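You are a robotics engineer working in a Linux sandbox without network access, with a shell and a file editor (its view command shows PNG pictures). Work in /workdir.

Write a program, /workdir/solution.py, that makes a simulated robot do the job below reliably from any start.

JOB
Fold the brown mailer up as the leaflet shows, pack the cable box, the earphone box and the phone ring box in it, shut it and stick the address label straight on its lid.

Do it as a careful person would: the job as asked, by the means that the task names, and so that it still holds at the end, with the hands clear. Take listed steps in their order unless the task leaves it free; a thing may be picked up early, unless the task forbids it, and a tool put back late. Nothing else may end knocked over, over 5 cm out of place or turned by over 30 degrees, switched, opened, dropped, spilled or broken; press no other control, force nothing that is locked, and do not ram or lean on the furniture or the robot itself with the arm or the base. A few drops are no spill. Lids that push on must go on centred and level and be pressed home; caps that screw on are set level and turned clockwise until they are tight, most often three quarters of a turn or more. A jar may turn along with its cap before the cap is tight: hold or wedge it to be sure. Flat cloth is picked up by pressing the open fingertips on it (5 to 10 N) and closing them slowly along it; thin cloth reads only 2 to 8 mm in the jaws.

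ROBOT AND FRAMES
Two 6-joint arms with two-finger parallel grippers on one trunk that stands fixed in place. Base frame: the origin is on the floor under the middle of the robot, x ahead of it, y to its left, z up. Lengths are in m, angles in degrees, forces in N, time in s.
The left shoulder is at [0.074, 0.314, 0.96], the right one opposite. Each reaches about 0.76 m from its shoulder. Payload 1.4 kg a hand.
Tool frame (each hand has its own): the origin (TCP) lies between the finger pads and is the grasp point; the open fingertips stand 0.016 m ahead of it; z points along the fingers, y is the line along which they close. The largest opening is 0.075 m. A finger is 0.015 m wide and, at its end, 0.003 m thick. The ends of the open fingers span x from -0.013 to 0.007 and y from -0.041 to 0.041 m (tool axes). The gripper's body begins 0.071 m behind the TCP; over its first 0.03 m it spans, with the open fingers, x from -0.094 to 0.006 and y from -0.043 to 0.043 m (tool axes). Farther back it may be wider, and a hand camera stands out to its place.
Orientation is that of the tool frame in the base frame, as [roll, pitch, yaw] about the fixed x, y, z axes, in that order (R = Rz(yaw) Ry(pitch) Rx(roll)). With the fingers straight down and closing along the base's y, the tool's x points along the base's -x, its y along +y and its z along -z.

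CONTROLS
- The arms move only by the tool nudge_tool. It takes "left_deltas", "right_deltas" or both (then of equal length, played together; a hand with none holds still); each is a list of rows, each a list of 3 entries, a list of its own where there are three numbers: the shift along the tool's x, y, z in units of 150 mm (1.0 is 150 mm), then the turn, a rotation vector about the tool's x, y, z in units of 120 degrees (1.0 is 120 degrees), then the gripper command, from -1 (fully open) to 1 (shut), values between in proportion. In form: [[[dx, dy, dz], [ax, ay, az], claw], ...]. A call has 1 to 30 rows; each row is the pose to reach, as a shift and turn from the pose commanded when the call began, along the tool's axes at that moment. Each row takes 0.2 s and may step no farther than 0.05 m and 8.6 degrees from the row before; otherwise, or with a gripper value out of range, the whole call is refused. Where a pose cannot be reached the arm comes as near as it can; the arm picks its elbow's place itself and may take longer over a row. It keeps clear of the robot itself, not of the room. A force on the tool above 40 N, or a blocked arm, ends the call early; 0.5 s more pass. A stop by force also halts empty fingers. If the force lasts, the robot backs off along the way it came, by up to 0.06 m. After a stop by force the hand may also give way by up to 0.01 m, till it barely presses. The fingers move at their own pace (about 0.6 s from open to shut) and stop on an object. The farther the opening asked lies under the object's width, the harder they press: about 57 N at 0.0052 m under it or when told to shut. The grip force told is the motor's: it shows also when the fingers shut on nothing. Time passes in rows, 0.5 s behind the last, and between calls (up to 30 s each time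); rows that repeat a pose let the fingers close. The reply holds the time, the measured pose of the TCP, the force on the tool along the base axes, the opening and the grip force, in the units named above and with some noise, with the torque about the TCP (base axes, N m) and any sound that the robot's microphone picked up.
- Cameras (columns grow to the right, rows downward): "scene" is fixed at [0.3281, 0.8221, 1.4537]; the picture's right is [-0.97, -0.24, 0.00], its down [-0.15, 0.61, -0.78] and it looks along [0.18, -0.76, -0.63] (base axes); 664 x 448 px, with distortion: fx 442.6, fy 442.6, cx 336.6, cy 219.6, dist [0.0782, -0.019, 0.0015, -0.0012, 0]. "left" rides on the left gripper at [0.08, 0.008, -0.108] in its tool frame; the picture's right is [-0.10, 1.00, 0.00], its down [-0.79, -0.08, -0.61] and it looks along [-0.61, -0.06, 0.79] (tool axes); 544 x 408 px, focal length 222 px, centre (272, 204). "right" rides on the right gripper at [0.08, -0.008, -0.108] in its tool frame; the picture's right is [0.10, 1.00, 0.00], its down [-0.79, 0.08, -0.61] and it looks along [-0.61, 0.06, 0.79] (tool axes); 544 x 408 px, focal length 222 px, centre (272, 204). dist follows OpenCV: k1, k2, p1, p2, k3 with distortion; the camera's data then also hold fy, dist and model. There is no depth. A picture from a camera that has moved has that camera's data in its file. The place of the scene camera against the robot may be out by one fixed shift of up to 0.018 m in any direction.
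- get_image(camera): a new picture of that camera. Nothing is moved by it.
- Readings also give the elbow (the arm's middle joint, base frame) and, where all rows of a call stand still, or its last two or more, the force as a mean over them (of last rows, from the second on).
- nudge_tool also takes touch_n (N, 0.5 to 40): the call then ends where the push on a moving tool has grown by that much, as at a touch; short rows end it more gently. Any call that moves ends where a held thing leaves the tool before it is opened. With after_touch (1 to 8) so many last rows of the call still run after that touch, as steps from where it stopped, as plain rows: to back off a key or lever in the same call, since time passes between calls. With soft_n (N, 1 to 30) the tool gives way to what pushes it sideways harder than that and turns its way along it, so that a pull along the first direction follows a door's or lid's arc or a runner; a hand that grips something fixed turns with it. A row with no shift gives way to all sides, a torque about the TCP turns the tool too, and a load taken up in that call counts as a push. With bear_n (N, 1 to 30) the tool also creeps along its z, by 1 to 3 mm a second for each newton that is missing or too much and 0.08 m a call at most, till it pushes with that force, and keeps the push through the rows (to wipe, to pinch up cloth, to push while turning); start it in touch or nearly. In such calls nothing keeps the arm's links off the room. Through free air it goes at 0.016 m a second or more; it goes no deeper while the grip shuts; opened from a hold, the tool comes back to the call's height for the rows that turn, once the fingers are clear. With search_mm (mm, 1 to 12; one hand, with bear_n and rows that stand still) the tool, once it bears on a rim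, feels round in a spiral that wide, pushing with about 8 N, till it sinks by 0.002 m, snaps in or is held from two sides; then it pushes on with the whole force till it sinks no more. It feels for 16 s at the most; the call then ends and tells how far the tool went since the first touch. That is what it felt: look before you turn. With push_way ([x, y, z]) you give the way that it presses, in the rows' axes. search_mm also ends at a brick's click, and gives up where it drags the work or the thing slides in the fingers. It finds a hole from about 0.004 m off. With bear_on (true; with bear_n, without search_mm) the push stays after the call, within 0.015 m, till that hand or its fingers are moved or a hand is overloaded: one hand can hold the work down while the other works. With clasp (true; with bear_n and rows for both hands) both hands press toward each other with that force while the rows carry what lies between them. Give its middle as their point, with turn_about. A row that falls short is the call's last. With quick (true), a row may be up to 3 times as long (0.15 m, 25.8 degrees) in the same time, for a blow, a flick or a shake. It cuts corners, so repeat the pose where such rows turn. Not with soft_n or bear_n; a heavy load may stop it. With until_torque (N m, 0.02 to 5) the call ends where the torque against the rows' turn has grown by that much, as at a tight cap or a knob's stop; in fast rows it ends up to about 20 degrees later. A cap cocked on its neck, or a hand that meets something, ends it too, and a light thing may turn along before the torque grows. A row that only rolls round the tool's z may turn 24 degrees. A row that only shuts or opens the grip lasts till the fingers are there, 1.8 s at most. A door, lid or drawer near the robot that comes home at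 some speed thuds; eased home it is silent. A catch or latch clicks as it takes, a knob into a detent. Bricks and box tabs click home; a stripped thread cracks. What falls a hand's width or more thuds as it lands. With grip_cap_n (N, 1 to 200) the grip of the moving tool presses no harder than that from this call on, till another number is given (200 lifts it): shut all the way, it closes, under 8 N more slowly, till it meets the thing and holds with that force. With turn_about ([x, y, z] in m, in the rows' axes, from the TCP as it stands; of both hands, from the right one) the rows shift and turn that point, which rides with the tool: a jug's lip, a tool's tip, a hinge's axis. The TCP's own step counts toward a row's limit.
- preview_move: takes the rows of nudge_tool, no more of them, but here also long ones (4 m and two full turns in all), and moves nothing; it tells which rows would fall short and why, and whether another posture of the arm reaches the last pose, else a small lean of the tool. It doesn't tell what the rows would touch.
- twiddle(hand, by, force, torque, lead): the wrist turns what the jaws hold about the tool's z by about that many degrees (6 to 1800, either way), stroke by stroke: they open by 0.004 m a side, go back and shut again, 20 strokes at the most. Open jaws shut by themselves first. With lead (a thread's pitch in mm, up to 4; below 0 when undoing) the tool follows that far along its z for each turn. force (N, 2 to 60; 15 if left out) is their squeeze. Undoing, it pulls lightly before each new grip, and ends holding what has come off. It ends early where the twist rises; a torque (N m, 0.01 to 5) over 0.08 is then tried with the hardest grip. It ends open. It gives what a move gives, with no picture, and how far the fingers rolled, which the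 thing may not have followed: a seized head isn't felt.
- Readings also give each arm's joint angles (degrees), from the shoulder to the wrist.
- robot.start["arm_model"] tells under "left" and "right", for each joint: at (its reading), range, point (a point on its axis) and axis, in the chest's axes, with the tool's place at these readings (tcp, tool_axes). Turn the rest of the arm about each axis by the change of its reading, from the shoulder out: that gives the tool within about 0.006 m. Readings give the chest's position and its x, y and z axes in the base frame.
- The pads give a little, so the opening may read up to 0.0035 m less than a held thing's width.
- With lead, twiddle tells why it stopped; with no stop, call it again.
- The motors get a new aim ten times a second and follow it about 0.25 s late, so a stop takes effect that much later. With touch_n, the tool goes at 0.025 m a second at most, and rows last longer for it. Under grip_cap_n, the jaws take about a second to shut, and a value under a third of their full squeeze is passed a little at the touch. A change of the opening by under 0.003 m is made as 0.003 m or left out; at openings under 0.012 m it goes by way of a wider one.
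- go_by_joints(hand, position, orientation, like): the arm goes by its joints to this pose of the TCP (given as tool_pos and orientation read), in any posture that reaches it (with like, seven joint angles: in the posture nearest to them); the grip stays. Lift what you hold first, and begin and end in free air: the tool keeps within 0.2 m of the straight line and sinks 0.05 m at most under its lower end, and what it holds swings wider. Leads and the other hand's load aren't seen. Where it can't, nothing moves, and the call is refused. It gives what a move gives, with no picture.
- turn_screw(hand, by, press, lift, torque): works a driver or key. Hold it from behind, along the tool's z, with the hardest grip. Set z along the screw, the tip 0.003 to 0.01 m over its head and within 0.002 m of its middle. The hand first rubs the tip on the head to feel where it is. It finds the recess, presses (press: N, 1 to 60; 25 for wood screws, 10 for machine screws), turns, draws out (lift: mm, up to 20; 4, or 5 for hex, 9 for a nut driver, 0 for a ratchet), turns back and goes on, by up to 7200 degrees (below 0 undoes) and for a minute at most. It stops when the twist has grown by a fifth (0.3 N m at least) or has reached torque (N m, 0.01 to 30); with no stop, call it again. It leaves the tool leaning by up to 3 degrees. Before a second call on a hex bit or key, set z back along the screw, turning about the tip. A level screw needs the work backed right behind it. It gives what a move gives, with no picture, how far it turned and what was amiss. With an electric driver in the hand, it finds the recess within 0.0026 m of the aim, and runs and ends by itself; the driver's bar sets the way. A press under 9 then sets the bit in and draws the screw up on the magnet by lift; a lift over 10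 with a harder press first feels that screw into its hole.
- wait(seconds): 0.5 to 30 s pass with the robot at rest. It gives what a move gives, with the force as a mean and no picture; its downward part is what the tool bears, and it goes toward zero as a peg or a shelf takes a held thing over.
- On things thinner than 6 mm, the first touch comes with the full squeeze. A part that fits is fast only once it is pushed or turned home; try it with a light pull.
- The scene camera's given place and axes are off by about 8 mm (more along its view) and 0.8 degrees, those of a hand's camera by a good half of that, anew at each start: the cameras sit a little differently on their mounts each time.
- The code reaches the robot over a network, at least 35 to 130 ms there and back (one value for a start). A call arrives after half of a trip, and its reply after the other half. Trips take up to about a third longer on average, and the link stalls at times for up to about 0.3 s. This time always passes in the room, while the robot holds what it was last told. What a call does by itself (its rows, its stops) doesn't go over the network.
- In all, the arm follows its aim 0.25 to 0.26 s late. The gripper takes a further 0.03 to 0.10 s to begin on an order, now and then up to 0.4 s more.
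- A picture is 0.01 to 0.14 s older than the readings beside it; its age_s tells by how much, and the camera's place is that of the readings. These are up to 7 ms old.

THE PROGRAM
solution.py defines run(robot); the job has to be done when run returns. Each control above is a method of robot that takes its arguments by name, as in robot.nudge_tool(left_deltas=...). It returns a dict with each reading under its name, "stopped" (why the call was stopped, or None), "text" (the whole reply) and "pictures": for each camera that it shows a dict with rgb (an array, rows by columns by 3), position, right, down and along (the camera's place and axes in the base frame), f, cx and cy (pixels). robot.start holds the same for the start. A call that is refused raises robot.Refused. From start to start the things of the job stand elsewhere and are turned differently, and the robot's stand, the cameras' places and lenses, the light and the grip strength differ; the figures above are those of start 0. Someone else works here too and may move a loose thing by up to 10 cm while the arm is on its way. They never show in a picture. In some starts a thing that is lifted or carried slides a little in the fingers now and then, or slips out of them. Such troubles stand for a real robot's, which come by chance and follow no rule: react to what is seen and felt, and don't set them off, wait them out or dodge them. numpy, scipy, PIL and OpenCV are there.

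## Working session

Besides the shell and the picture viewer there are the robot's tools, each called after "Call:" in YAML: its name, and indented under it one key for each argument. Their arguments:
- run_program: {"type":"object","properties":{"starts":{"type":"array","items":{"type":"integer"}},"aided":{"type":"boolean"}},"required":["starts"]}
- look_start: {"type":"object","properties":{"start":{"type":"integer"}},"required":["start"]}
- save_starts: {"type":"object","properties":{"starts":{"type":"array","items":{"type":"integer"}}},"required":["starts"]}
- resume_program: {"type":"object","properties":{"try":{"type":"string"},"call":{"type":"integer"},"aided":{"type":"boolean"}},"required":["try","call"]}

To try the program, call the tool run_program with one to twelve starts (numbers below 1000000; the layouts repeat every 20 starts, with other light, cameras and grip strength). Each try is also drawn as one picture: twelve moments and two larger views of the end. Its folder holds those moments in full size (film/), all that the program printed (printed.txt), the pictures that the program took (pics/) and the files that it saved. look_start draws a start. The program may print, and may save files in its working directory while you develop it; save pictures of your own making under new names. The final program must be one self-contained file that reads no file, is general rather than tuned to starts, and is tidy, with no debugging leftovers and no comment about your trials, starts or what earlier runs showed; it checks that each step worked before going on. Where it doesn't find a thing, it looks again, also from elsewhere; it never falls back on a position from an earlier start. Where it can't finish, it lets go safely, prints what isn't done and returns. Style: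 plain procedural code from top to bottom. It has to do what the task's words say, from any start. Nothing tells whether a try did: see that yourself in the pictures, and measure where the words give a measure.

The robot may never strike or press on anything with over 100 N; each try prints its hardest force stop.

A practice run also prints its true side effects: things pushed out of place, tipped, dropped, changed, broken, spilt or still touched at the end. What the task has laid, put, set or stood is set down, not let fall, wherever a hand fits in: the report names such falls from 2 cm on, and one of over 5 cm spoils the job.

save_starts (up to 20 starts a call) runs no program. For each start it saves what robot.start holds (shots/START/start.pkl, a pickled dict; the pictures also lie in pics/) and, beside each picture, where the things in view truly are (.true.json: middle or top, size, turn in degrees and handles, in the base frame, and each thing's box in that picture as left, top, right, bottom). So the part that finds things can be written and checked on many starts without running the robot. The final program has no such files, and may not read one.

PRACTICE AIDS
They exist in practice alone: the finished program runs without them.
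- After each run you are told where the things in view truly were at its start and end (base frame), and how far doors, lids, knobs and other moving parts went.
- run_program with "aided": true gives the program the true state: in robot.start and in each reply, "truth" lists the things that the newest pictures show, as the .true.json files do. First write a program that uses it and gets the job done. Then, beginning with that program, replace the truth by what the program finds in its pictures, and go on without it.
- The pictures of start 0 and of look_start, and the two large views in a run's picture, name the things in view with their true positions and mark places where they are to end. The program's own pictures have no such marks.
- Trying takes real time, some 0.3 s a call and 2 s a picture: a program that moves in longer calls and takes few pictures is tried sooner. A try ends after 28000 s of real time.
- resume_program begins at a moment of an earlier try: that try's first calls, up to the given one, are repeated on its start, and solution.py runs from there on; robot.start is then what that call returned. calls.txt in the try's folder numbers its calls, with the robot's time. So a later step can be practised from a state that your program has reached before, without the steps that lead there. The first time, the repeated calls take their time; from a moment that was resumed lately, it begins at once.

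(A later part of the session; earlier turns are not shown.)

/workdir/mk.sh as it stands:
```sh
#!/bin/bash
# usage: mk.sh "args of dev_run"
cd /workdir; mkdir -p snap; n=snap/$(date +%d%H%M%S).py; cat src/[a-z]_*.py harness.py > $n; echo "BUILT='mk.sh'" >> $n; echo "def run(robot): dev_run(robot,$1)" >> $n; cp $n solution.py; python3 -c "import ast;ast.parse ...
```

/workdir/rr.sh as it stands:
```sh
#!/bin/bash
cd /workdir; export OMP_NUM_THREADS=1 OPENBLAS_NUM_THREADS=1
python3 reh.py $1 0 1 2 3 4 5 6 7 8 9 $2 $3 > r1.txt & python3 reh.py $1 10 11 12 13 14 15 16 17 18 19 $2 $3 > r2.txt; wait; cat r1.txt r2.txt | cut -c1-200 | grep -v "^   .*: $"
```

```bash
cd /workdir; time ./rr.sh 10-23; ./mk.sh 99,True; ls runs | tail -12
```

```text
0 t=720 fold_flap [385  50 -90]: slack r 3@fold_flap:38
   stick_label [405  50 -95]: card r -10@lay_label:122
1 t=719 fold_flap [400  30 -90]: slack r 0@fold_flap:38
   stick_label [405  30 -98]: card r -10@lay_label:122
2 t=714 fold_earsri [385 120 -90]: mailer-tray 3@carry:145
   crease_sideri [385 120 -90]: mailer-tray 3@crease_side:171
   roll_sideri [385 120 -90]: mailer-tray 3@roll_side:211
   fold_flap [400  30 -90]: slack r 0@fold_flap:38
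   stick_label [405  30 -98]: card r -10@lay_label:122
3 t=716 stick_label [405  30 -98]: card r -10@lay_label:122
4 t=710 stick_label [405  30 -98]: card r -10@lay_label:122, trunk r 3@take_label:107
5 t=716 stick_label [405  30 -98]: card r -10@lay_label:122
6 t=712 fold_earsri [385 170 -90]: leaflet r 1@fold_ear:153
   fold_flap [385  60 -90]: slack r 2@fold_flap:38
   stick_label [405  60 -95]: card r -10@lay_label:122, trunk r -6@take_label:109
7 t=712 fold_flap [385  40 -90]: slack r 4@fold_flap:38
   stick_label [405  40 -98]: card r -10@lay_label:122
8 t=711 fold_flap [385  60 -90]: slack r 2@fold_flap:38
   shut_lid [405  60 -95]: feeder r 5@let_go:47
   stick_label [405  60 -95]: card r -10@lay_label:122
9 t=712 stick_label [405  30 -98]: card r -10@lay_label:122
10 t=718 stick_label [405  30 -98]: card r -10@lay_label:122
11 t=713 fold_flap [385  60 -90]: slack r 2@fold_flap:38
   shut_lid [405  60 -95]: feeder r 5@let_go:47
   stick_label [405  60 -95]: card r -10@lay_label:122
12 t=714 fold_flap [400  30 -90]: slack r 0@fold_flap:38
   stick_label [405  30 -98]: card r -10@lay_label:122
13 t=716 stick_label [405  30 -98]: card r -10@lay_label:122, trunk r 3@take_label:107
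14 t=706 fold_earsri [385 130 -90]: leaflet r 6@fold_ear:153
   stick_label [405  30 -98]: card r -10@lay_label:122, trunk r -0@lay_label:115
15 t=711 roll_sidele [ 385 -120 -100]: tray l 4@lift_side:177
   fold_earsri [385  40 -90]: mailer-tray 2@carry:145
   crease_sideri [385  40 -90]: mailer-tray 2@crease_side:171
   roll_sideri [385  40 -90]: mailer-tray 2@roll_side:211
   packea [ 400  -80 -110]: trunk l 4@pick:25
   stick_label [405  30 -98]: card r -10@lay_label:122, trunk r 3@take_label:107
16 t=717 stick_label [405  30 -98]: card r -10@lay_label:122
17 t=715 stick_label [405  30 -98]: card r -10@lay_label:122
18 t=712 fold_earsri [385 110 -90]: mailer-tray 4@carry:145
   crease_sideri [385 110 -90]: mailer-tray 4@crease_side:171
   roll_sideri [385 110 -90]: mailer-tray 4@roll_side:211
   stick_label [405  30 -98]: card r -10@lay_label:122, trunk r -0@lay_label:115
19 t=715 stick_label [405  30 -98]: card r -10@lay_label:122
091_start14
091_start3
092_start1
092_start10
092_start12
092_start14
092_start15
092_start18
092_start2
092_start4
092_start6
092_start9
real	3m23.935s
user	6m11.365s
sys	0m25.364s
```

```bash
cd /workdir; sed -n '107p;109p;115p;122p' src/h_lid.py | cut -c1-250; grep -n "" src/h_lid.py | sed -n '112,126p' | cut -c1-120
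```

```text
    go(h,aim(h,p+38*back+10*Z,R,50,PAD),step=35); trim=settle(h,p+34*back,R,50,PAD)
    way=[aim(h,p+up,R,0,PAD) for up in(0*Z,12*Z,(0,-15,35),(0,-30,80))]; go(h,way[1],step=4); go(h,*way[2:],step=12)
    move({h:[aim(h,p+step,flat_grip(tilt),0,PAD) for step in((110,0,110),(0,0,55))],o:[aim(o,(-110,10,130),finger,0)]}); look()
    S.way_back.clear(); S.labelled=True; go(h,*[aim(h,p,R,14,PAD)]*2); go(h,aim(h,p+32*back+3*Z,R,14,PAD),step=4)
112:    """Bring the label down on the lid, hold it there with the other hand and draw the fingers out."""
113:    h,o,finger='right','left',hand(-90,43); p=LABEL_SPOT+LABEL_GRIP; flat=flat_grip(0)
114:    tilt=best(range(14,30,2),lambda tilt:room(h,aim(h,p+6*Z,flat_grip(tilt),0,PAD),14)[:2]+[112-3*tilt])
115:    move({h:[aim(h,p+step,flat_grip(tilt),0,PAD) for step in((110,0,110),(0,0,55))],o:[aim(o,(-110,10,130),finger,0)
116:    require(opening(h)>.12,'the label slipped out'); middle,axes=held_block(h,pictures('scene'),label_mask,LABEL,PAD
117:    "# A slanting label turns as it falls flat."
118:    turn=rot(Z,-tilt**2/130)@(flat@axes).T; R,back=turn@flat_grip(tilt),turn@rot(Z,-50)@X; p=LABEL_SPOT+turn@flat@(P
119:    dbg(print('   tilt',tilt))
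120:    for height in(30,21,14,8): trim=settle(h,p+height*Z-back*(height-8)/8,R,0,PAD)
121:    spot=LABEL_SPOT+[-12,20,0]; p=p+trim+14*Z; go(o,aim(o,spot+15*Z,finger),step=25); go(o,aim(o,spot,finger,force=-
122:    S.way_back.clear(); S.labelled=True; go(h,*[aim(h,p,R,14,PAD)]*2); go(h,aim(h,p+32*back+3*Z,R,14,PAD),step=4)
123:    go(h,aim(h,p+32*back+[60,20,50],R,14,PAD),step=20); go(o,aim(o,spot+12*Z,finger),step=8)
124:def stick_label():
125:    o,finger,home='left',hand(-90,43),S.place
126:    if not S.labelled:
```

Call:
run_program:
  starts: [20,21,22,23,25,26,27,28,30,32,35,38]
  aided: true

```text
start 20: the program ran to its end; ended at 875 s after 902 calls; force stops 0; side effects: none; picture: runs/093_start20/film.png
truly, at the start (base frame, m): brown mailer middle [0.441, 0.009, 0.751], turned -123.0 degrees; cable box middle [0.463, 0.318, 0.762], turned 149.0 degrees; brown mailer inside top [0.445, 0.007, 0.753], turned -123.0 degrees; earphone box middle [0.507, 0.383, 0.762], turned 141.0 degrees; phone ring box middle [0.55, 0.448, 0.762], turned 152.0 degrees; address label middle [0.511, -0.315, 0.825], turned -90.0 degrees; label feeder middle [0.555, -0.315, 0.787], turned -90.0 degrees; brown mailer right inner wall middle [0.343, -0.143, 0.751], turned to 0.0 degrees (shut 90.0, open 0.0); brown mailer right wall top middle [0.36, -0.117, 0.751], turned to -0.0 degrees (shut 90.0, open 0.0); picking tray middle [0.507, 0.383, 0.757], turned 146.0 degrees; brown mailer right back ear middle [0.45, -0.124, 0.751], turned to 0.0 degrees (shut 90.0, open 0.0); brown mailer right outer wall middle [0.378, -0.09, 0.751], turned to -0.0 degrees (shut 90.0, open 0.0); brown mailer right lid wing middle [0.522, -0.16, 0.751], turned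 to 0.0 degrees (shut 90.0, open 0.0); right drawer of the table middle [0.498, -0.29, 0.655], slid to 0.0 (shut 0.0, open 0.31)
truly, at the end (base frame, m): address label middle [0.415, 0.031, 0.809], turned -97.0 degrees; brown mailer left wall top middle [0.426, 0.131, 0.81], turned to 85.4 degrees (shut 90.0, open 0.0); brown mailer left outer wall middle [0.426, 0.135, 0.781], turned to 89.5 degrees (shut 90.0, open 0.0); brown mailer left inner wall middle [0.425, 0.128, 0.782], turned to 93.9 degrees (shut 90.0, open 0.0); brown mailer left lid wing middle [0.425, 0.118, 0.787], turned to 103.3 degrees (shut 90.0, open 0.0); picking tray middle [0.507, 0.383, 0.757], turned 146.0 degrees; label feeder middle [0.555, -0.315, 0.787], turned -90.0 degrees; brown mailer front wall middle [0.362, 0.055, 0.78], turned to 89.3 degrees (shut 90.0, open 0.0); brown mailer lid middle [0.414, 0.047, 0.807], turned to 91.5 degrees (shut 90.0, open 0.0); brown mailer right wall top middle [0.401, -0.037, 0.81], turned to 84.2 degrees (shut 90.0, open 0.0); brown mailer right outer wall middle [0.401, -0.041, 0.781], turned to 89.5 degrees (shut 90.0, open 0.0); brown mailer right inner wall middle [0.402, -0.033, 0.782], turned to 95.1 degrees (shut 90.0, open 0.0); brown mailer back wall middle [0.464, 0.04, 0.781], turned to 91.2 degrees (shut 90.0, open 0.0); left drawer of the table middle [0.498, 0.31, 0.655], slid to 0.0 (shut 0.0, open 0.31); right drawer of the table middle [0.498, -0.29, 0.655], slid to 0.0 (shut 0.0, open 0.31)
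truly, parts that move: brown mailer right inner wall turns from 90 (shut) to 0 (open) degrees: 0 at the start, 0 to 112.7 on the way, 95.1 at the end; brown mailer right wall top turns from 90 (shut) to 0 (open) degrees: -0 at the start, -0 to 98.1 on the way, 84.2 at the end; brown mailer right back ear turns from 90 (shut) to 0 (open) degrees: 0 at the start, -77.2 to 172 on the way, 89.5 at the end; brown mailer right outer wall turns from 90 (shut) to 0 (open) degrees: -0 at the start, -0 to 90.1 on the way, 89.5 at the end; brown mailer right lid wing turns from 90 (shut) to 0 (open) degrees: 0 at the start, -6 to 172 on the way, 103.2 at the end; right drawer of the table slides from 0 (shut) to 310 (open) mm: 0 at the start, 0 to 0 on the way, 0 at the end; brown mailer left front ear turns from 90 (shut) to 0 (open) degrees: -0 at the start, -0 to 172 on the way, 89.5 at the end; brown mailer front wall turns from 90 (shut) to 0 (open) degrees: 0 at the start, 0 to 96.5 on the way, 89.3 at the end
real 2129 s, began 13:02:52

start 21: the program ran to its end; ended at 874 s after 891 calls; force stops 0; side effects: none; picture: runs/093_start21/film.png
truly, at the start (base frame, m): brown mailer middle [0.418, 0.043, 0.751], turned -58.0 degrees; cable box middle [0.438, 0.452, 0.762], turned -22.0 degrees; brown mailer inside top [0.422, 0.045, 0.753], turned -58.0 degrees; earphone box middle [0.406, 0.381, 0.762], turned -30.0 degrees; phone ring box middle [0.373, 0.31, 0.762], turned -19.0 degrees; address label middle [0.454, -0.355, 0.825], turned -88.0 degrees; label feeder middle [0.498, -0.354, 0.787], turned -88.0 degrees; picking tray middle [0.406, 0.381, 0.757], turned -25.0 degrees; brown mailer right front ear middle [0.408, -0.09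, 0.751], turned to -0.0 degrees (shut 90.0, open 0.0); brown mailer right inner wall middle [0.514, -0.111, 0.751], turned to -0.0 degrees (shut 90.0, open 0.0); brown mailer left inner wall middle [0.323, 0.197, 0.751], turned to -0.0 degrees (shut 90.0, open 0.0); brown mailer right wall top middle [0.497, -0.085, 0.751], turned to -0.0 degrees (shut 90.0, open 0.0); brown mailer right outer wall middle [0.48, -0.057, 0.751], turned to -0.0 degrees (shut 90.0, open 0.0); brown mailer left wall top middle [0.339, 0.17, 0.751], turned to -0.0 degrees (shut 90.0, open 0.0)
truly, at the end (base frame, m): address label middle [0.392, 0.027, 0.809], turned -100.0 degrees; picking tray middle [0.406, 0.381, 0.757], turned -25.0 degrees; brown mailer left wall top middle [0.405, 0.131, 0.81], turned to 81.8 degrees (shut 90.0, open 0.0); label feeder middle [0.498, -0.354, 0.787], turned -88.0 degrees; brown mailer left outer wall middle [0.405, 0.134, 0.781], turned to 89.6 degrees (shut 90.0, open 0.0); brown mailer left inner wall middle [0.404, 0.127, 0.782], turned to 97.4 degrees (shut 90.0, open 0.0); brown mailer left lid wing middle [0.404, 0.118, 0.787], turned to 103.3 degrees (shut 90.0, open 0.0); brown mailer front wall middle [0.342, 0.053, 0.78], turned to 89.3 degrees (shut 90.0, open 0.0); brown mailer right wall top middle [0.382, -0.038, 0.81], turned to 86.2 degrees (shut 90.0, open 0.0); brown mailer lid middle [0.394, 0.047, 0.807], turned to 91.5 degrees (shut 90.0, open 0.0); brown mailer right outer wall middle [0.382, -0.041, 0.781], turned to 89.5 degrees (shut 90.0, open 0.0); brown mailer right inner wall middle [0.383, -0.034, 0.782], turned to 93.0 degrees (shut 90.0, open 0.0); brown mailer back wall middle [0.444, 0.04, 0.781], turned to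 91.2 degrees (shut 90.0, open 0.0)
truly, parts that move: brown mailer right front ear turns from 90 (shut) to 0 (open) degrees: -0 at the start, -0 to 170 on the way, 89.5 at the end; brown mailer right inner wall turns from 90 (shut) to 0 (open) degrees: -0 at the start, -0 to 111.7 on the way, 93 at the end; brown mailer left inner wall turns from 90 (shut) to 0 (open) degrees: -0 at the start, -0 to 112 on the way, 97.4 at the end; brown mailer right wall top turns from 90 (shut) to 0 (open) degrees: -0 at the start, -0 to 98.7 on the way, 86.2 at the end; brown mailer right outer wall turns from 90 (shut) to 0 (open) degrees: -0 at the start, -0 to 90.6 on the way, 89.5 at the end; brown mailer left wall top turns from 90 (shut) to 0 (open) degrees: -0 at the start, -0.2 to 88.3 on the way, 81.8 at the end; brown mailer left outer wall turns from 90 (shut) to 0 (open) degrees: -0 at the start, -2.4 to 90.8 on the way, 89.6 at the end; brown mailer left back ear turns from 90 (shut) to 0 (open) degrees: 0 at the start, -44 to 172 on the way, 89.5 at the end
real 2118 s, began 13:04:15

start 22: the program ran to its end; ended at 845 s after 909 calls; force stops 0; side effects: ob label is still touched; picture: runs/093_start22/film.png
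truly, at the start (base frame, m): brown mailer middle [0.359, 0.029, 0.751], turned -118.0 degrees; cable box middle [0.357, 0.289, 0.762], turned 142.0 degrees; brown mailer inside top [0.362, 0.027, 0.753], turned -118.0 degrees; earphone box middle [0.408, 0.349, 0.762], turned 134.0 degrees; phone ring box middle [0.459, 0.408, 0.762], turned 145.0 degrees; address label middle [0.461, -0.365, 0.825], turned -90.0 degrees; brown mailer left front ear middle [0.338, 0.161, 0.751], turned to -0.0 degrees (shut 90.0, open 0.0); brown mailer left wall top middle [0.428, 0.162, 0.751], turned to -0.0 degrees (shut 90.0, open 0.0); brown mailer left inner wall middle [0.443, 0.19, 0.751], turned to -0.0 degrees (shut 90.0, open 0.0); brown mailer left outer wall middle [0.413, 0.133, 0.751], turned to -0.0 degrees (shut 90.0, open 0.0); picking tray middle [0.408, 0.349, 0.757], turned 139.0 degrees; brown mailer front wall middle [0.288, 0.066, 0.751], turned to 0.0 degrees (shut 90.0, open 0.0); label feeder middle [0.505, -0.365, 0.787], turned -90.0 degrees; brown mailer left back ear middle [0.478, 0.088, 0.751], turned to 0.0 degrees (shut 90.0, open 0.0); left drawer of the table middle [0.448, 0.26, 0.655], slid to 0.0 (shut 0.0, open 0.31); brown mailer back wall middle [0.43, -0.008, 0.751], turned to -0.0 degrees (shut 90.0, open 0.0)
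truly, at the end (base frame, m): address label middle [0.279, -0.36, 0.959], turned 30.0 degrees; picking tray middle [0.384, 0.366, 0.757], turned 128.0 degrees; brown mailer left wall top middle [0.414, 0.159, 0.81], turned to 87.8 degrees (shut 90.0, open 0.0); brown mailer left outer wall middle [0.415, 0.162, 0.781], turned to 89.5 degrees (shut 90.0, open 0.0); brown mailer left lid wing middle [0.409, 0.146, 0.787], turned to 103.3 degrees (shut 90.0, open 0.0); label feeder middle [0.505, -0.365, 0.787], turned -90.0 degrees; brown mailer front wall middle [0.332, 0.101, 0.78], turned to 89.3 degrees (shut 90.0, open 0.0); brown mailer lid middle [0.381, 0.08, 0.807], turned to 91.5 degrees (shut 90.0, open 0.0); brown mailer right wall top middle [0.347, 0.002, 0.81], turned to 87.9 degrees (shut 90.0, open 0.0); right drawer of the table middle [0.448, -0.34, 0.655], slid to 0.0 (shut 0.0, open 0.31); left drawer of the table middle [0.448, 0.26, 0.655], slid to 0.0 (shut 0.0, open 0.31); brown mailer right inner wall middle [0.348, 0.005, 0.782], turned to 91.4 degrees (shut 90.0, open 0.0); brown mailer right outer wall middle [0.345, -0.001, 0.781], turned to 89.5 degrees (shut 90.0, open 0.0)
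truly, parts that move: brown mailer left front ear turns from 90 (shut) to 0 (open) degrees: -0 at the start, -0 to 172 on the way, 89.4 at the end; brown mailer left wall top turns from 90 (shut) to 0 (open) degrees: -0 at the start, -0.2 to 92.6 on the way, 87.8 at the end; brown mailer left inner wall turns from 90 (shut) to 0 (open) degrees: -0 at the start, -0 to 110.4 on the way, 91.5 at the end; brown mailer left outer wall turns from 90 (shut) to 0 (open) degrees: -0 at the start, -4.3 to 90.2 on the way, 89.5 at the end; brown mailer front wall turns from 90 (shut) to 0 (open) degrees: 0 at the start, 0 to 96.8 on the way, 89.3 at the end; brown mailer left back ear turns from 90 (shut) to 0 (open) degrees: 0 at the start, -76.7 to 172 on the way, 89.5 at the end; left drawer of the table slides from 0 (shut) to 310 (open) mm: 0 at the start, 0 to 0 on the way, 0 at the end; brown mailer back wall turns from 90 (shut) to 0 (open) degrees: -0 at the start, -0 to 161.9 on the way, 91.2 at the end
TROUBLE 23 stick_label did not work ['attempt']
real 2163 s, began 13:03:34

start 23: the program ran to its end; ended at 926 s after 896 calls; force stops 0; side effects: none; picture: runs/093_start23/film.png
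truly, at the start (base frame, m): brown mailer middle [0.43, -0.072, 0.751], turned -104.0 degrees; cable box middle [0.527, 0.238, 0.762], turned -113.0 degrees; brown mailer inside top [0.434, -0.073, 0.753], turned -104.0 degrees; earphone box middle [0.457, 0.272, 0.762], turned -121.0 degrees; phone ring box middle [0.387, 0.306, 0.762], turned -110.0 degrees; address label middle [0.512, -0.431, 0.825], turned -89.0 degrees; brown mailer right front ear middle [0.328, -0.158, 0.751], turned to -0.0 degrees (shut 90.0, open 0.0); brown mailer front wall middle [0.352, -0.053, 0.751], turned to 0.0 degrees (shut 90.0, open 0.0); brown mailer right outer wall middle [0.402, -0.186, 0.751], turned to -0.0 degrees (shut 90.0, open 0.0); brown mailer right wall top middle [0.395, -0.217, 0.751], turned to -0.0 degrees (shut 90.0, open 0.0); brown mailer right inner wall middle [0.387, -0.248, 0.751], turned to -0.0 degrees (shut 90.0, open 0.0); brown mailer right back ear middle [0.482, -0.195, 0.751], turned to 0.0 degrees (shut 90.0, open 0.0); brown mailer left front ear middle [0.378, 0.051, 0.751], turned to -0.0 degrees (shut 90.0, open 0.0); brown mailer back wall middle [0.508, -0.091, 0.751], turned to -0.0 degrees (shut 90.0, open 0.0); brown mailer left outer wall middle [0.458, 0.043, 0.751], turned to -0.0 degrees (shut 90.0, open 0.0); brown mailer left wall top middle [0.465, 0.074, 0.751], turned to -0.0 degrees (shut 90.0, open 0.0)
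truly, at the end (base frame, m): address label middle [0.407, 0.015, 0.809], turned -98.0 degrees; picking tray middle [0.458, 0.273, 0.757], turned -116.0 degrees; brown mailer left wall top middle [0.412, 0.119, 0.81], turned to 82.4 degrees (shut 90.0, open 0.0); brown mailer left outer wall middle [0.412, 0.122, 0.781], turned to 89.6 degrees (shut 90.0, open 0.0); brown mailer left inner wall middle [0.411, 0.115, 0.782], turned to 96.9 degrees (shut 90.0, open 0.0); brown mailer left lid wing middle [0.411, 0.106, 0.787], turned to 103.3 degrees (shut 90.0, open 0.0); brown mailer right wall top middle [0.396, -0.051, 0.81], turned to 86.5 degrees (shut 90.0, open 0.0); brown mailer right outer wall middle [0.395, -0.054, 0.781], turned to 89.5 degrees (shut 90.0, open 0.0); label feeder middle [0.556, -0.43, 0.787], turned -89.0 degrees; brown mailer front wall middle [0.352, 0.039, 0.78], turned to 89.3 degrees (shut 90.0, open 0.0); brown mailer right inner wall middle [0.396, -0.047, 0.782], turned to 92.7 degrees (shut 90.0, open 0.0); brown mailer lid middle [0.404, 0.034, 0.807], turned to 91.5 degrees (shut 90.0, open 0.0); brown mailer back wall middle [0.454, 0.029, 0.781], turned to 91.2 degrees (shut 90.0, open 0.0); right drawer of the table middle [0.498, -0.39, 0.655], slid to 0.0 (shut 0.0, open 0.31); left drawer of the table middle [0.498, 0.21, 0.655], slid to 0.0 (shut 0.0, open 0.31)
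truly, parts that move: brown mailer right front ear turns from 90 (shut) to 0 (open) degrees: -0 at the start, -0.5 to 166.4 on the way, 89.5 at the end; brown mailer front wall turns from 90 (shut) to 0 (open) degrees: 0 at the start, -1.4 to 96.5 on the way, 89.3 at the end; brown mailer right outer wall turns from 90 (shut) to 0 (open) degrees: -0 at the start, -0 to 90.4 on the way, 89.5 at the end; brown mailer right wall top turns from 90 (shut) to 0 (open) degrees: -0 at the start, -0 to 98.2 on the way, 86.5 at the end; brown mailer right inner wall turns from 90 (shut) to 0 (open) degrees: -0 at the start, -0 to 112.1 on the way, 92.7 at the end; brown mailer right back ear turns from 90 (shut) to 0 (open) degrees: 0 at the start, -77.3 to 160.2 on the way, 89.4 at the end; brown mailer left front ear turns from 90 (shut) to 0 (open) degrees: -0 at the start, -0 to 172 on the way, 89.4 at the end; brown mailer back wall turns from 90 (shut) to 0 (open) degrees: -0 at the start, -0 to 162.1 on the way, 91.2 at the end
real 2373 s, began 13:02:51

start 25: the program ran to its end; ended at 207 s after 207 calls; force stops 1, the hardest at 40 N; side effects: none; picture: runs/093_start25/film.png
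truly, at the start (base frame, m): brown mailer middle [0.36, -0.032, 0.751], turned -121.0 degrees; cable box middle [0.485, 0.415, 0.762], turned -43.0 degrees; brown mailer inside top [0.364, -0.034, 0.753], turned -121.0 degrees; earphone box middle [0.429, 0.361, 0.762], turned -51.0 degrees; phone ring box middle [0.373, 0.306, 0.762], turned -40.0 degrees; address label middle [0.408, -0.407, 0.825], turned -89.0 degrees; brown mailer left front ear middle [0.349, 0.101, 0.751], turned to -0.0 degrees (shut 90.0, open 0.0); brown mailer left inner wall middle [0.455, 0.123, 0.751], turned to -0.0 degrees (shut 90.0, open 0.0); brown mailer left wall top middle [0.438, 0.096, 0.751], turned to -0.0 degrees (shut 90.0, open 0.0); brown mailer left outer wall middle [0.422, 0.069, 0.751], turned to -0.0 degrees (shut 90.0, open 0.0); brown mailer right front ear middle [0.237, -0.082, 0.751], turned to -0.0 degrees (shut 90.0, open 0.0); brown mailer right outer wall middle [0.299, -0.132, 0.751], turned to -0.0 degrees (shut 90.0, open 0.0); picking tray middle [0.429, 0.361, 0.757], turned -46.0 degrees; brown mailer right wall top middle [0.283, -0.16, 0.751], turned to -0.0 degrees (shut 90.0, open 0.0); brown mailer front wall middle [0.292, 0.01, 0.751], turned to 0.0 degrees (shut 90.0, open 0.0); brown mailer right inner wall middle [0.266, -0.187, 0.751], turned to -0.0 degrees (shut 90.0, open 0.0)
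truly, at the end (base frame, m): brown mailer middle [0.282, 0.098, 0.752], turned -152.0 degrees; cable box middle [0.493, 0.425, 0.762], turned -39.0 degrees; brown mailer inside top [0.284, 0.094, 0.753], turned -152.0 degrees; earphone box middle [0.441, 0.366, 0.762], turned -47.0 degrees; phone ring box middle [0.388, 0.308, 0.762], turned -35.0 degrees; address label middle [0.408, -0.407, 0.825], turned -89.0 degrees; brown mailer left front ear middle [0.34, 0.218, 0.753], turned to 1.2 degrees (shut 90.0, open 0.0); picking tray middle [0.443, 0.367, 0.757], turned -40.0 degrees; label feeder middle [0.452, -0.406, 0.787], turned -89.0 degrees; brown mailer front wall middle [0.245, 0.169, 0.752], turned to 1.3 degrees (shut 90.0, open 0.0); brown mailer left outer wall middle [0.386, 0.152, 0.752], turned to 0.1 degrees (shut 90.0, open 0.0); brown mailer left wall top middle [0.415, 0.167, 0.752], turned to 1.0 degrees (shut 90.0, open 0.0); brown mailer left inner wall middle [0.442, 0.182, 0.753], turned to 1.0 degrees (shut 90.0, open 0.0); brown mailer right lid wing middle [0.239, -0.032, 0.85], turned to 1.5 degrees (shut 90.0, open 0.0); brown mailer tuck flap middle [0.34, -0.013, 0.919], turned to 1.3 degrees (shut 90.0, open 0.0); brown mailer left lid wing middle [0.414, 0.057, 0.85], turned to -3.6 degrees (shut 90.0, open 0.0)
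truly, parts that move: brown mailer left front ear turns from 90 (shut) to 0 (open) degrees: -0 at the start, -0 to 1.7 on the way, 1.2 at the end; brown mailer left inner wall turns from 90 (shut) to 0 (open) degrees: -0 at the start, -0 to 1.1 on the way, 1 at the end; brown mailer left wall top turns from 90 (shut) to 0 (open) degrees: -0 at the start, -0 to 1 on the way, 1 at the end; brown mailer left outer wall turns from 90 (shut) to 0 (open) degrees: -0 at the start, -0.1 to 1.9 on the way, 0.1 at the end; brown mailer right front ear turns from 90 (shut) to 0 (open) degrees: -0 at the start, -0 to -0 on the way, 0 at the end; brown mailer right outer wall turns from 90 (shut) to 0 (open) degrees: -0 at the start, -0 to 1.7 on the way, 1.6 at the end; brown mailer right wall top turns from 90 (shut) to 0 (open) degrees: -0 at the start, -0.1 to -0 on the way, -0.1 at the end; brown mailer front wall turns from 90 (shut) to 0 (open) degrees: 0 at the start, 0 to 1.3 on the way, 1.3 at the end
TROUBLE 5 fold_back did not work ['attempt']
real 434 s, began 13:04:08

start 26: the program ran to its end; ended at 835 s after 866 calls; force stops 0; side effects: none; picture: runs/093_start26/film.png
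truly, at the start (base frame, m): brown mailer middle [0.303, 0.051, 0.751], turned -109.0 degrees; cable box middle [0.338, 0.469, 0.762], turned 7.0 degrees; brown mailer inside top [0.306, 0.05, 0.753], turned -109.0 degrees; earphone box middle [0.343, 0.391, 0.762], turned -1.0 degrees; phone ring box middle [0.349, 0.313, 0.762], turned 10.0 degrees; address label middle [0.361, -0.315, 0.825], turned -90.0 degrees; label feeder middle [0.405, -0.315, 0.787], turned -90.0 degrees; brown mailer left front ear middle [0.264, 0.179, 0.751], turned to -0.0 degrees (shut 90.0, open 0.0); brown mailer left inner wall middle [0.363, 0.222, 0.751], turned to -0.0 degrees (shut 90.0, open 0.0); picking tray middle [0.343, 0.391, 0.757], turned 4.0 degrees; brown mailer left wall top middle [0.353, 0.192, 0.751], turned to -0.0 degrees (shut 90.0, open 0.0); brown mailer left outer wall middle [0.342, 0.162, 0.751], turned to -0.0 degrees (shut 90.0, open 0.0); brown mailer left back ear middle [0.413, 0.126, 0.751], turned to 0.0 degrees (shut 90.0, open 0.0); brown mailer front wall middle [0.227, 0.078, 0.751], turned to 0.0 degrees (shut 90.0, open 0.0); brown mailer right inner wall middle [0.242, -0.12, 0.751], turned to -0.0 degrees (shut 90.0, open 0.0); brown mailer right wall top middle [0.253, -0.09, 0.751], turned to -0.0 degrees (shut 90.0, open 0.0)
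truly, at the end (base frame, m): address label middle [0.416, 0.038, 0.81], turned -95.0 degrees; label feeder middle [0.405, -0.315, 0.787], turned -90.0 degrees; picking tray middle [0.343, 0.392, 0.757], turned 4.0 degrees; brown mailer left wall top middle [0.419, 0.139, 0.81], turned to 84.6 degrees (shut 90.0, open 0.0); brown mailer left outer wall middle [0.419, 0.142, 0.781], turned to 89.5 degrees (shut 90.0, open 0.0); brown mailer left inner wall middle [0.418, 0.135, 0.782], turned to 94.7 degrees (shut 90.0, open 0.0); brown mailer left lid wing middle [0.418, 0.126, 0.787], turned to 103.3 degrees (shut 90.0, open 0.0); brown mailer front wall middle [0.358, 0.059, 0.78], turned to 89.3 degrees (shut 90.0, open 0.0); brown mailer tuck flap middle [0.361, 0.059, 0.779], turned to 88.0 degrees (shut 90.0, open 0.0); brown mailer lid middle [0.41, 0.054, 0.807], turned to 91.5 degrees (shut 90.0, open 0.0); brown mailer right wall top middle [0.401, -0.031, 0.81], turned to 86.9 degrees (shut 90.0, open 0.0); brown mailer back wall middle [0.46, 0.049, 0.781], turned to 91.2 degrees (shut 90.0, open 0.0); brown mailer right outer wall middle [0.4, -0.034, 0.781], turned to 89.5 degrees (shut 90.0, open 0.0); brown mailer right inner wall middle [0.401, -0.027, 0.782], turned to 92.4 degrees (shut 90.0, open 0.0); brown mailer right lid wing middle [0.403, -0.018, 0.787], turned to 103.2 degrees (shut 90.0, open 0.0); square parcel middle [0.666, 0.355, 0.77], turned -96.0 degrees
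truly, parts that move: brown mailer left front ear turns from 90 (shut) to 0 (open) degrees: -0 at the start, -0 to 172 on the way, 89.4 at the end; brown mailer left inner wall turns from 90 (shut) to 0 (open) degrees: -0 at the start, -0 to 112.1 on the way, 94.7 at the end; brown mailer left wall top turns from 90 (shut) to 0 (open) degrees: -0 at the start, -0.2 to 93.9 on the way, 84.6 at the end; brown mailer left outer wall turns from 90 (shut) to 0 (open) degrees: -0 at the start, -2.9 to 90.5 on the way, 89.5 at the end; brown mailer left back ear turns from 90 (shut) to 0 (open) degrees: 0 at the start, -44.5 to 172 on the way, 89.5 at the end; brown mailer front wall turns from 90 (shut) to 0 (open) degrees: 0 at the start, -0.6 to 97.8 on the way, 89.3 at the end; brown mailer right inner wall turns from 90 (shut) to 0 (open) degrees: -0 at the start, -0.1 to 112.2 on the way, 92.4 at the end; brown mailer right wall top turns from 90 (shut) to 0 (open) degrees: -0 at the start, -0.1 to 98.8 on the way, 86.9 at the end
real 2113 s, began 13:04:14

start 27: the program ran to its end; ended at 172 s after 169 calls; force stops 1, the hardest at 40 N; side effects: none; picture: runs/093_start27/film.png
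truly, at the start (base frame, m): brown mailer middle [0.306, 0.012, 0.751], turned -93.0 degrees; cable box middle [0.475, 0.304, 0.762], turned -140.0 degrees; brown mailer inside top [0.31, 0.011, 0.753], turned -93.0 degrees; earphone box middle [0.428, 0.366, 0.762], turned -148.0 degrees; phone ring box middle [0.381, 0.428, 0.762], turned -137.0 degrees; address label middle [0.411, -0.315, 0.825], turned -90.0 degrees; brown mailer front wall middle [0.226, 0.015, 0.751], turned to 0.0 degrees (shut 90.0, open 0.0); brown mailer right front ear middle [0.223, -0.092, 0.751], turned to -0.0 degrees (shut 90.0, open 0.0); brown mailer right outer wall middle [0.301, -0.106, 0.751], turned to -0.0 degrees (shut 90.0, open 0.0); brown mailer back wall middle [0.387, 0.008, 0.751], turned to -0.0 degrees (shut 90.0, open 0.0); brown mailer left front ear middle [0.232, 0.122, 0.751], turned to -0.0 degrees (shut 90.0, open 0.0); brown mailer left outer wall middle [0.312, 0.129, 0.751], turned to -0.0 degrees (shut 90.0, open 0.0); brown mailer right wall top middle [0.3, -0.138, 0.751], turned to -0.0 degrees (shut 90.0, open 0.0); brown mailer right back ear middle [0.381, -0.099, 0.751], turned to 0.0 degrees (shut 90.0, open 0.0); brown mailer left back ear middle [0.39, 0.115, 0.751], turned to 0.0 degrees (shut 90.0, open 0.0); brown mailer right inner wall middle [0.298, -0.17, 0.751], turned to -0.0 degrees (shut 90.0, open 0.0)
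truly, at the end (base frame, m): brown mailer middle [0.241, 0.105, 0.752], turned -126.0 degrees; cable box middle [0.475, 0.304, 0.762], turned -140.0 degrees; brown mailer inside top [0.244, 0.103, 0.753], turned -126.0 degrees; earphone box middle [0.428, 0.366, 0.762], turned -148.0 degrees; phone ring box middle [0.381, 0.428, 0.762], turned -137.0 degrees; address label middle [0.411, -0.315, 0.825], turned -90.0 degrees; brown mailer left front ear middle [0.24, 0.239, 0.753], turned to 1.3 degrees (shut 90.0, open 0.0); brown mailer left inner wall middle [0.347, 0.252, 0.752], turned to 0.2 degrees (shut 90.0, open 0.0); brown mailer left wall top middle [0.329, 0.226, 0.752], turned to 0.5 degrees (shut 90.0, open 0.0); brown mailer left outer wall middle [0.31, 0.2, 0.752], turned to 0.3 degrees (shut 90.0, open 0.0); picking tray middle [0.428, 0.366, 0.757], turned -143.0 degrees; label feeder middle [0.455, -0.315, 0.787], turned -90.0 degrees; brown mailer left back ear middle [0.364, 0.148, 0.766], turned to -1.2 degrees (shut 90.0, open 0.0); brown mailer front wall middle [0.176, 0.152, 0.752], turned to 1.2 degrees (shut 90.0, open 0.0); brown mailer left lid wing middle [0.414, 0.101, 0.81], turned to 0.0 degrees (shut 90.0, open 0.0); brown mailer right lid wing middle [0.298, -0.058, 0.81], turned to -0.1 degrees (shut 90.0, open 0.0)
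truly, parts that move: brown mailer front wall turns from 90 (shut) to 0 (open) degrees: 0 at the start, 0 to 1.4 on the way, 1.2 at the end; brown mailer right front ear turns from 90 (shut) to 0 (open) degrees: -0 at the start, -0 to -0 on the way, 0 at the end; brown mailer right outer wall turns from 90 (shut) to 0 (open) degrees: -0 at the start, -0 to -0 on the way, -0 at the end; brown mailer back wall turns from 90 (shut) to 0 (open) degrees: -0 at the start, -0 to 77.3 on the way, 32.3 at the end; brown mailer left front ear turns from 90 (shut) to 0 (open) degrees: -0 at the start, -0 to 1.8 on the way, 1.3 at the end; brown mailer left outer wall turns from 90 (shut) to 0 (open) degrees: -0 at the start, -0 to 2 on the way, 0.3 at the end; brown mailer right wall top turns from 90 (shut) to 0 (open) degrees: -0 at the start, -0 to -0 on the way, 0 at the end; brown mailer right back ear turns from 90 (shut) to 0 (open) degrees: 0 at the start, 0 to 0 on the way, 0 at the end
TROUBLE 5 fold_back did not work ['attempt']
real 348 s, began 13:04:13

start 28: the program ran to its end; ended at 253 s after 194 calls; force stops 0; side effects: none; picture: runs/093_start28/film.png
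truly, at the start (base frame, m): brown mailer middle [0.29, 0.091, 0.751], turned -91.0 degrees; cable box middle [0.415, 0.383, 0.762], turned 149.0 degrees; brown mailer inside top [0.294, 0.091, 0.753], turned -91.0 degrees; earphone box middle [0.458, 0.447, 0.762], turned 141.0 degrees; phone ring box middle [0.502, 0.512, 0.762], turned 152.0 degrees; address label middle [0.411, -0.265, 0.825], turned -90.0 degrees; brown mailer right outer wall middle [0.288, -0.027, 0.751], turned to -0.0 degrees (shut 90.0, open 0.0); brown mailer right front ear middle [0.21, -0.016, 0.751], turned to -0.0 degrees (shut 90.0, open 0.0); brown mailer front wall middle [0.21, 0.092, 0.751], turned to -0.0 degrees (shut 90.0, open 0.0); brown mailer right wall top middle [0.288, -0.059, 0.751], turned to -0.0 degrees (shut 90.0, open 0.0); brown mailer right back ear middle [0.368, -0.018, 0.751], turned to 0.0 degrees (shut 90.0, open 0.0); brown mailer back wall middle [0.371, 0.09, 0.751], turned to -0.0 degrees (shut 90.0, open 0.0); brown mailer right inner wall middle [0.288, -0.091, 0.751], turned to -0.0 degrees (shut 90.0, open 0.0); brown mailer left front ear middle [0.212, 0.199, 0.751], turned to -0.0 degrees (shut 90.0, open 0.0); brown mailer left outer wall middle [0.292, 0.208, 0.751], turned to -0.0 degrees (shut 90.0, open 0.0); brown mailer right lid wing middle [0.448, -0.009, 0.751], turned to 0.0 degrees (shut 90.0, open 0.0)
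truly, at the end (base frame, m): brown mailer middle [0.371, 0.075, 0.802], turned -73.0 degrees; cable box middle [0.415, 0.383, 0.762], turned 149.0 degrees; brown mailer inside top [0.373, 0.075, 0.799], turned -73.0 degrees; earphone box middle [0.458, 0.447, 0.762], turned 141.0 degrees; phone ring box middle [0.502, 0.512, 0.762], turned 152.0 degrees; address label middle [0.411, -0.265, 0.825], turned -90.0 degrees; brown mailer left front ear middle [0.316, 0.17, 0.876], turned to 1.3 degrees (shut 90.0, open 0.0); brown mailer left inner wall middle [0.317, 0.248, 0.802], turned to 0.2 degrees (shut 90.0, open 0.0); brown mailer left wall top middle [0.327, 0.218, 0.802], turned to -0.2 degrees (shut 90.0, open 0.0); brown mailer left outer wall middle [0.336, 0.187, 0.802], turned to -0.8 degrees (shut 90.0, open 0.0); brown mailer front wall middle [0.347, 0.067, 0.877], turned to -25.1 degrees (shut 90.0, open 0.0); brown mailer left back ear middle [0.375, 0.188, 0.752], turned to -0.0 degrees (shut 90.0, open 0.0); label feeder middle [0.455, -0.265, 0.787], turned -90.0 degrees; brown mailer left lid wing middle [0.455, 0.203, 0.752], turned to 0.1 degrees (shut 90.0, open 0.0); picking tray middle [0.458, 0.447, 0.757], turned 146.0 degrees; brown mailer right front ear middle [0.379, -0.035, 0.876], turned to 1.3 degrees (shut 90.0, open 0.0)
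truly, parts that move: brown mailer right outer wall turns from 90 (shut) to 0 (open) degrees: -0 at the start, -2.2 to 0.6 on the way, -0.9 at the end; brown mailer right front ear turns from 90 (shut) to 0 (open) degrees: -0 at the start, -0 to 1.3 on the way, 1.3 at the end; brown mailer front wall turns from 90 (shut) to 0 (open) degrees: -0 at the start, -49.6 to 3.3 on the way, -25.1 at the end; brown mailer right wall top turns from 90 (shut) to 0 (open) degrees: -0 at the start, -0 to -0 on the way, -0 at the end; brown mailer right back ear turns from 90 (shut) to 0 (open) degrees: 0 at the start, -1.1 to 0.9 on the way, -0.1 at the end; brown mailer back wall turns from 90 (shut) to 0 (open) degrees: -0 at the start, -0 to 137 on the way, 84.7 at the end; brown mailer right inner wall turns from 90 (shut) to 0 (open) degrees: -0 at the start, -0 to -0 on the way, -0 at the end; brown mailer left front ear turns from 90 (shut) to 0 (open) degrees: -0 at the start, -0 to 1.5 on the way, 1.3 at the end
TROUBLE 6 fold_front did not work ['attempt']
real 582 s, began 13:02:51

start 30: the program ran to its end; ended at 975 s after 1007 calls; force stops 0; side effects: none; picture: runs/093_start30/film.png
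truly, at the start (base frame, m): brown mailer middle [0.42, -0.037, 0.751], turned -96.0 degrees; cable box middle [0.519, 0.364, 0.762], turned 41.0 degrees; brown mailer inside top [0.424, -0.037, 0.753], turned -96.0 degrees; earphone box middle [0.568, 0.303, 0.762], turned 33.0 degrees; phone ring box middle [0.616, 0.242, 0.762], turned 44.0 degrees; address label middle [0.511, -0.415, 0.825], turned -90.0 degrees; brown mailer right front ear middle [0.33, -0.135, 0.751], turned to -0.0 degrees (shut 90.0, open 0.0); brown mailer front wall middle [0.34, -0.028, 0.751], turned to 0.0 degrees (shut 90.0, open 0.0); brown mailer right outer wall middle [0.407, -0.153, 0.751], turned to -0.0 degrees (shut 90.0, open 0.0); brown mailer right wall top middle [0.404, -0.185, 0.751], turned to -0.0 degrees (shut 90.0, open 0.0); brown mailer right inner wall middle [0.4, -0.217, 0.751], turned to -0.0 degrees (shut 90.0, open 0.0); brown mailer right back ear middle [0.487, -0.152, 0.751], turned to 0.0 degrees (shut 90.0, open 0.0); brown mailer left front ear middle [0.353, 0.079, 0.751], turned to -0.0 degrees (shut 90.0, open 0.0); brown mailer back wall middle [0.5, -0.045, 0.751], turned to -0.0 degrees (shut 90.0, open 0.0); brown mailer left outer wall middle [0.433, 0.08, 0.751], turned to -0.0 degrees (shut 90.0, open 0.0); brown mailer right lid wing middle [0.568, -0.151, 0.751], turned to 0.0 degrees (shut 90.0, open 0.0)
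truly, at the end (base frame, m): address label middle [0.403, 0.018, 0.809], turned -98.0 degrees; brown mailer left wall top middle [0.411, 0.118, 0.81], turned to 85.5 degrees (shut 90.0, open 0.0); brown mailer left outer wall middle [0.411, 0.122, 0.781], turned to 89.5 degrees (shut 90.0, open 0.0); brown mailer left inner wall middle [0.41, 0.114, 0.782], turned to 93.8 degrees (shut 90.0, open 0.0); brown mailer left lid wing middle [0.41, 0.105, 0.787], turned to 103.3 degrees (shut 90.0, open 0.0); brown mailer right wall top middle [0.39, -0.051, 0.81], turned to 87.1 degrees (shut 90.0, open 0.0); label feeder middle [0.555, -0.415, 0.787], turned -90.0 degrees; brown mailer right outer wall middle [0.39, -0.054, 0.781], turned to 89.5 degrees (shut 90.0, open 0.0); brown mailer front wall middle [0.349, 0.04, 0.78], turned to 89.3 degrees (shut 90.0, open 0.0); brown mailer right inner wall middle [0.391, -0.047, 0.782], turned to 92.2 degrees (shut 90.0, open 0.0); brown mailer lid middle [0.401, 0.034, 0.807], turned to 91.5 degrees (shut 90.0, open 0.0); picking tray middle [0.568, 0.303, 0.757], turned 38.0 degrees; brown mailer back wall middle [0.451, 0.027, 0.781], turned to 91.2 degrees (shut 90.0, open 0.0); right drawer of the table middle [0.498, -0.39, 0.655], slid to 0.0 (shut 0.0, open 0.31); left drawer of the table middle [0.498, 0.21, 0.655], slid to 0.0 (shut 0.0, open 0.31)
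truly, parts that move: brown mailer right front ear turns from 90 (shut) to 0 (open) degrees: -0 at the start, -1.4 to 172 on the way, 89.4 at the end; brown mailer front wall turns from 90 (shut) to 0 (open) degrees: 0 at the start, -0.3 to 97.5 on the way, 89.3 at the end; brown mailer right outer wall turns from 90 (shut) to 0 (open) degrees: -0 at the start, -0 to 90.4 on the way, 89.5 at the end; brown mailer right wall top turns from 90 (shut) to 0 (open) degrees: -0 at the start, -0 to 98.7 on the way, 87.1 at the end; brown mailer right inner wall turns from 90 (shut) to 0 (open) degrees: -0 at the start, -0 to 109.3 on the way, 92.2 at the end; brown mailer right back ear turns from 90 (shut) to 0 (open) degrees: 0 at the start, -77.6 to 172 on the way, 89.4 at the end; brown mailer left front ear turns from 90 (shut) to 0 (open) degrees: -0 at the start, -0 to 172 on the way, 89.4 at the end; brown mailer back wall turns from 90 (shut) to 0 (open) degrees: -0 at the start, -0 to 162.2 on the way, 91.2 at the end
real 2447 s, began 13:03:35

start 32: the program ran to its end; ended at 1365 s after 1247 calls; force stops 0; side effects: none; picture: runs/093_start32/film.png
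truly, at the start (base frame, m): brown mailer middle [0.382, -0.059, 0.751], turned -68.0 degrees; cable box middle [0.459, 0.383, 0.762], turned -29.0 degrees; brown mailer inside top [0.386, -0.058, 0.753], turned -68.0 degrees; earphone box middle [0.417, 0.317, 0.762], turned -37.0 degrees; phone ring box middle [0.375, 0.251, 0.762], turned -26.0 degrees; address label middle [0.411, -0.415, 0.825], turned -90.0 degrees; brown mailer left inner wall middle [0.313, 0.109, 0.751], turned to -0.0 degrees (shut 90.0, open 0.0); picking tray middle [0.417, 0.317, 0.757], turned -32.0 degrees; brown mailer front wall middle [0.308, -0.09, 0.751], turned to 0.0 degrees (shut 90.0, open 0.0); brown mailer left front ear middle [0.268, 0.01, 0.751], turned to -0.0 degrees (shut 90.0, open 0.0); brown mailer left wall top middle [0.325, 0.08, 0.751], turned to -0.0 degrees (shut 90.0, open 0.0); brown mailer left outer wall middle [0.337, 0.05, 0.751], turned to -0.0 degrees (shut 90.0, open 0.0); brown mailer left back ear middle [0.414, 0.07, 0.751], turned to 0.0 degrees (shut 90.0, open 0.0); brown mailer right front ear middle [0.349, -0.189, 0.751], turned to -0.0 degrees (shut 90.0, open 0.0); brown mailer left lid wing middle [0.493, 0.092, 0.751], turned to 0.0 degrees (shut 90.0, open 0.0); brown mailer back wall middle [0.457, -0.029, 0.751], turned to -0.0 degrees (shut 90.0, open 0.0)
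truly, at the end (base frame, m): brown mailer middle [0.428, -0.095, 0.751], turned -88.0 degrees; cable box middle [0.459, 0.383, 0.762], turned -29.0 degrees; brown mailer inside top [0.432, -0.095, 0.753], turned -88.0 degrees; earphone box middle [0.417, 0.317, 0.762], turned -37.0 degrees; phone ring box middle [0.375, 0.251, 0.762], turned -26.0 degrees; address label middle [0.411, -0.415, 0.825], turned -90.0 degrees; brown mailer right front ear middle [0.364, -0.205, 0.774], turned to 0.0 degrees (shut 90.0, open 0.0); picking tray middle [0.417, 0.317, 0.757], turned -32.0 degrees; brown mailer right lid wing middle [0.482, -0.192, 0.86], turned to 0.0 degrees (shut 90.0, open 0.0); label feeder middle [0.455, -0.415, 0.787], turned -90.0 degrees; brown mailer right inner wall middle [0.433, -0.277, 0.752], turned to 0.0 degrees (shut 90.0, open 0.0); brown mailer right wall top middle [0.432, -0.245, 0.752], turned to 0.0 degrees (shut 90.0, open 0.0); brown mailer right outer wall middle [0.432, -0.213, 0.752], turned to 0.2 degrees (shut 90.0, open 0.0); brown mailer tuck flap middle [0.48, -0.094, 0.935], turned to 0.3 degrees (shut 90.0, open 0.0); brown mailer front wall middle [0.361, -0.097, 0.775], turned to 56.1 degrees (shut 90.0, open 0.0); brown mailer right back ear middle [0.497, -0.195, 0.779], turned to -42.0 degrees (shut 90.0, open 0.0)
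truly, parts that move: brown mailer left inner wall turns from 90 (shut) to 0 (open) degrees: -0 at the start, -0 to 124.7 on the way, 78.5 at the end; brown mailer front wall turns from 90 (shut) to 0 (open) degrees: 0 at the start, 0 to 97 on the way, 56.1 at the end; brown mailer left front ear turns from 90 (shut) to 0 (open) degrees: -0 at the start, -0 to 172 on the way, 90 at the end; brown mailer left wall top turns from 90 (shut) to 0 (open) degrees: -0 at the start, -0.1 to 83.2 on the way, 25.6 at the end; brown mailer left outer wall turns from 90 (shut) to 0 (open) degrees: -0 at the start, -2.4 to 90.8 on the way, 51.8 at the end; brown mailer left back ear turns from 90 (shut) to 0 (open) degrees: 0 at the start, -44.4 to 172 on the way, 89.8 at the end; brown mailer right front ear turns from 90 (shut) to 0 (open) degrees: -0 at the start, -0 to -0 on the way, 0 at the end; brown mailer left lid wing turns from 90 (shut) to 0 (open) degrees: 0 at the start, 0 to 0 on the way, 0 at the end
TROUBLE 10 roll_side did not work ['attempt']
real 3883 s, began 13:03:35

start 35: the program ran to its end; ended at 937 s after 877 calls; force stops 0; side effects: none; picture: runs/093_start35/film.png
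truly, at the start (base frame, m): brown mailer middle [0.249, -0.083, 0.751], turned -104.0 degrees; cable box middle [0.235, 0.235, 0.762], turned 80.0 degrees; brown mailer inside top [0.253, -0.084, 0.753], turned -104.0 degrees; earphone box middle [0.311, 0.217, 0.762], turned 72.0 degrees; phone ring box middle [0.386, 0.199, 0.762], turned 83.0 degrees; address label middle [0.361, -0.465, 0.825], turned -90.0 degrees; brown mailer left inner wall middle [0.291, 0.093, 0.751], turned to -0.0 degrees (shut 90.0, open 0.0); brown mailer left wall top middle [0.284, 0.063, 0.751], turned to -0.0 degrees (shut 90.0, open 0.0); brown mailer left outer wall middle [0.276, 0.031, 0.751], turned to -0.0 degrees (shut 90.0, open 0.0); brown mailer left back ear middle [0.351, 0.003, 0.751], turned to 0.0 degrees (shut 90.0, open 0.0); picking tray middle [0.311, 0.217, 0.757], turned 77.0 degrees; brown mailer left front ear middle [0.197, 0.04, 0.751], turned to -0.0 degrees (shut 90.0, open 0.0); brown mailer left lid wing middle [0.427, -0.025, 0.751], turned to 0.0 degrees (shut 90.0, open 0.0); brown mailer right back ear middle [0.3, -0.206, 0.751], turned to 0.0 degrees (shut 90.0, open 0.0); brown mailer back wall middle [0.327, -0.102, 0.751], turned to -0.0 degrees (shut 90.0, open 0.0); brown mailer right outer wall middle [0.221, -0.197, 0.751], turned to -0.0 degrees (shut 90.0, open 0.0)
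truly, at the end (base frame, m): brown mailer middle [0.387, 0.027, 0.751], turned -100.0 degrees; brown mailer inside top [0.391, 0.026, 0.753], turned -100.0 degrees; earphone box middle [0.411, 0.0, 0.761], turned 79.0 degrees; phone ring box middle [0.371, 0.008, 0.761], turned 78.0 degrees; address label middle [0.361, -0.465, 0.825], turned -90.0 degrees; picking tray middle [0.311, 0.218, 0.757], turned 77.0 degrees; label feeder middle [0.405, -0.465, 0.787], turned -90.0 degrees; brown mailer left lid wing middle [0.456, 0.114, 0.86], turned to 0.3 degrees (shut 90.0, open 0.0); brown mailer left wall top middle [0.402, 0.11, 0.81], turned to 80.5 degrees (shut 90.0, open 0.0); brown mailer right lid wing middle [0.422, -0.079, 0.86], turned to -1.3 degrees (shut 90.0, open 0.0); brown mailer left outer wall middle [0.403, 0.114, 0.781], turned to 89.6 degrees (shut 90.0, open 0.0); brown mailer right wall top middle [0.372, -0.057, 0.81], turned to 88.0 degrees (shut 90.0, open 0.0); brown mailer tuck flap middle [0.423, 0.02, 0.929], turned to 41.5 degrees (shut 90.0, open 0.0); brown mailer right outer wall middle [0.371, -0.06, 0.781], turned to 89.5 degrees (shut 90.0, open 0.0); brown mailer right inner wall middle [0.373, -0.053, 0.782], turned to 91.3 degrees (shut 90.0, open 0.0); brown mailer front wall middle [0.337, 0.036, 0.78], turned to 90.5 degrees (shut 90.0, open 0.0)
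truly, parts that move: brown mailer left inner wall turns from 90 (shut) to 0 (open) degrees: -0 at the start, -0 to 112.3 on the way, 98.7 at the end; brown mailer left wall top turns from 90 (shut) to 0 (open) degrees: -0 at the start, -0.2 to 85.4 on the way, 80.5 at the end; brown mailer left outer wall turns from 90 (shut) to 0 (open) degrees: -0 at the start, -1 to 90.8 on the way, 89.6 at the end; brown mailer left back ear turns from 90 (shut) to 0 (open) degrees: 0 at the start, -44.5 to 172 on the way, 89.5 at the end; brown mailer left front ear turns from 90 (shut) to 0 (open) degrees: -0 at the start, -0 to 172 on the way, 89.5 at the end; brown mailer left lid wing turns from 90 (shut) to 0 (open) degrees: 0 at the start, 0 to 0.7 on the way, 0.3 at the end; brown mailer right back ear turns from 90 (shut) to 0 (open) degrees: 0 at the start, -77.6 to 168.4 on the way, 89.5 at the end; brown mailer back wall turns from 90 (shut) to 0 (open) degrees: -0 at the start, -0 to 162.2 on the way, 90 at the end
TROUBLE 19 fold_flap did not work ['attempt']
real 2446 s, began 13:03:34

start 38: the program ran to its end; ended at 819 s after 877 calls; force stops 0; side effects: none; picture: runs/093_start38/film.png
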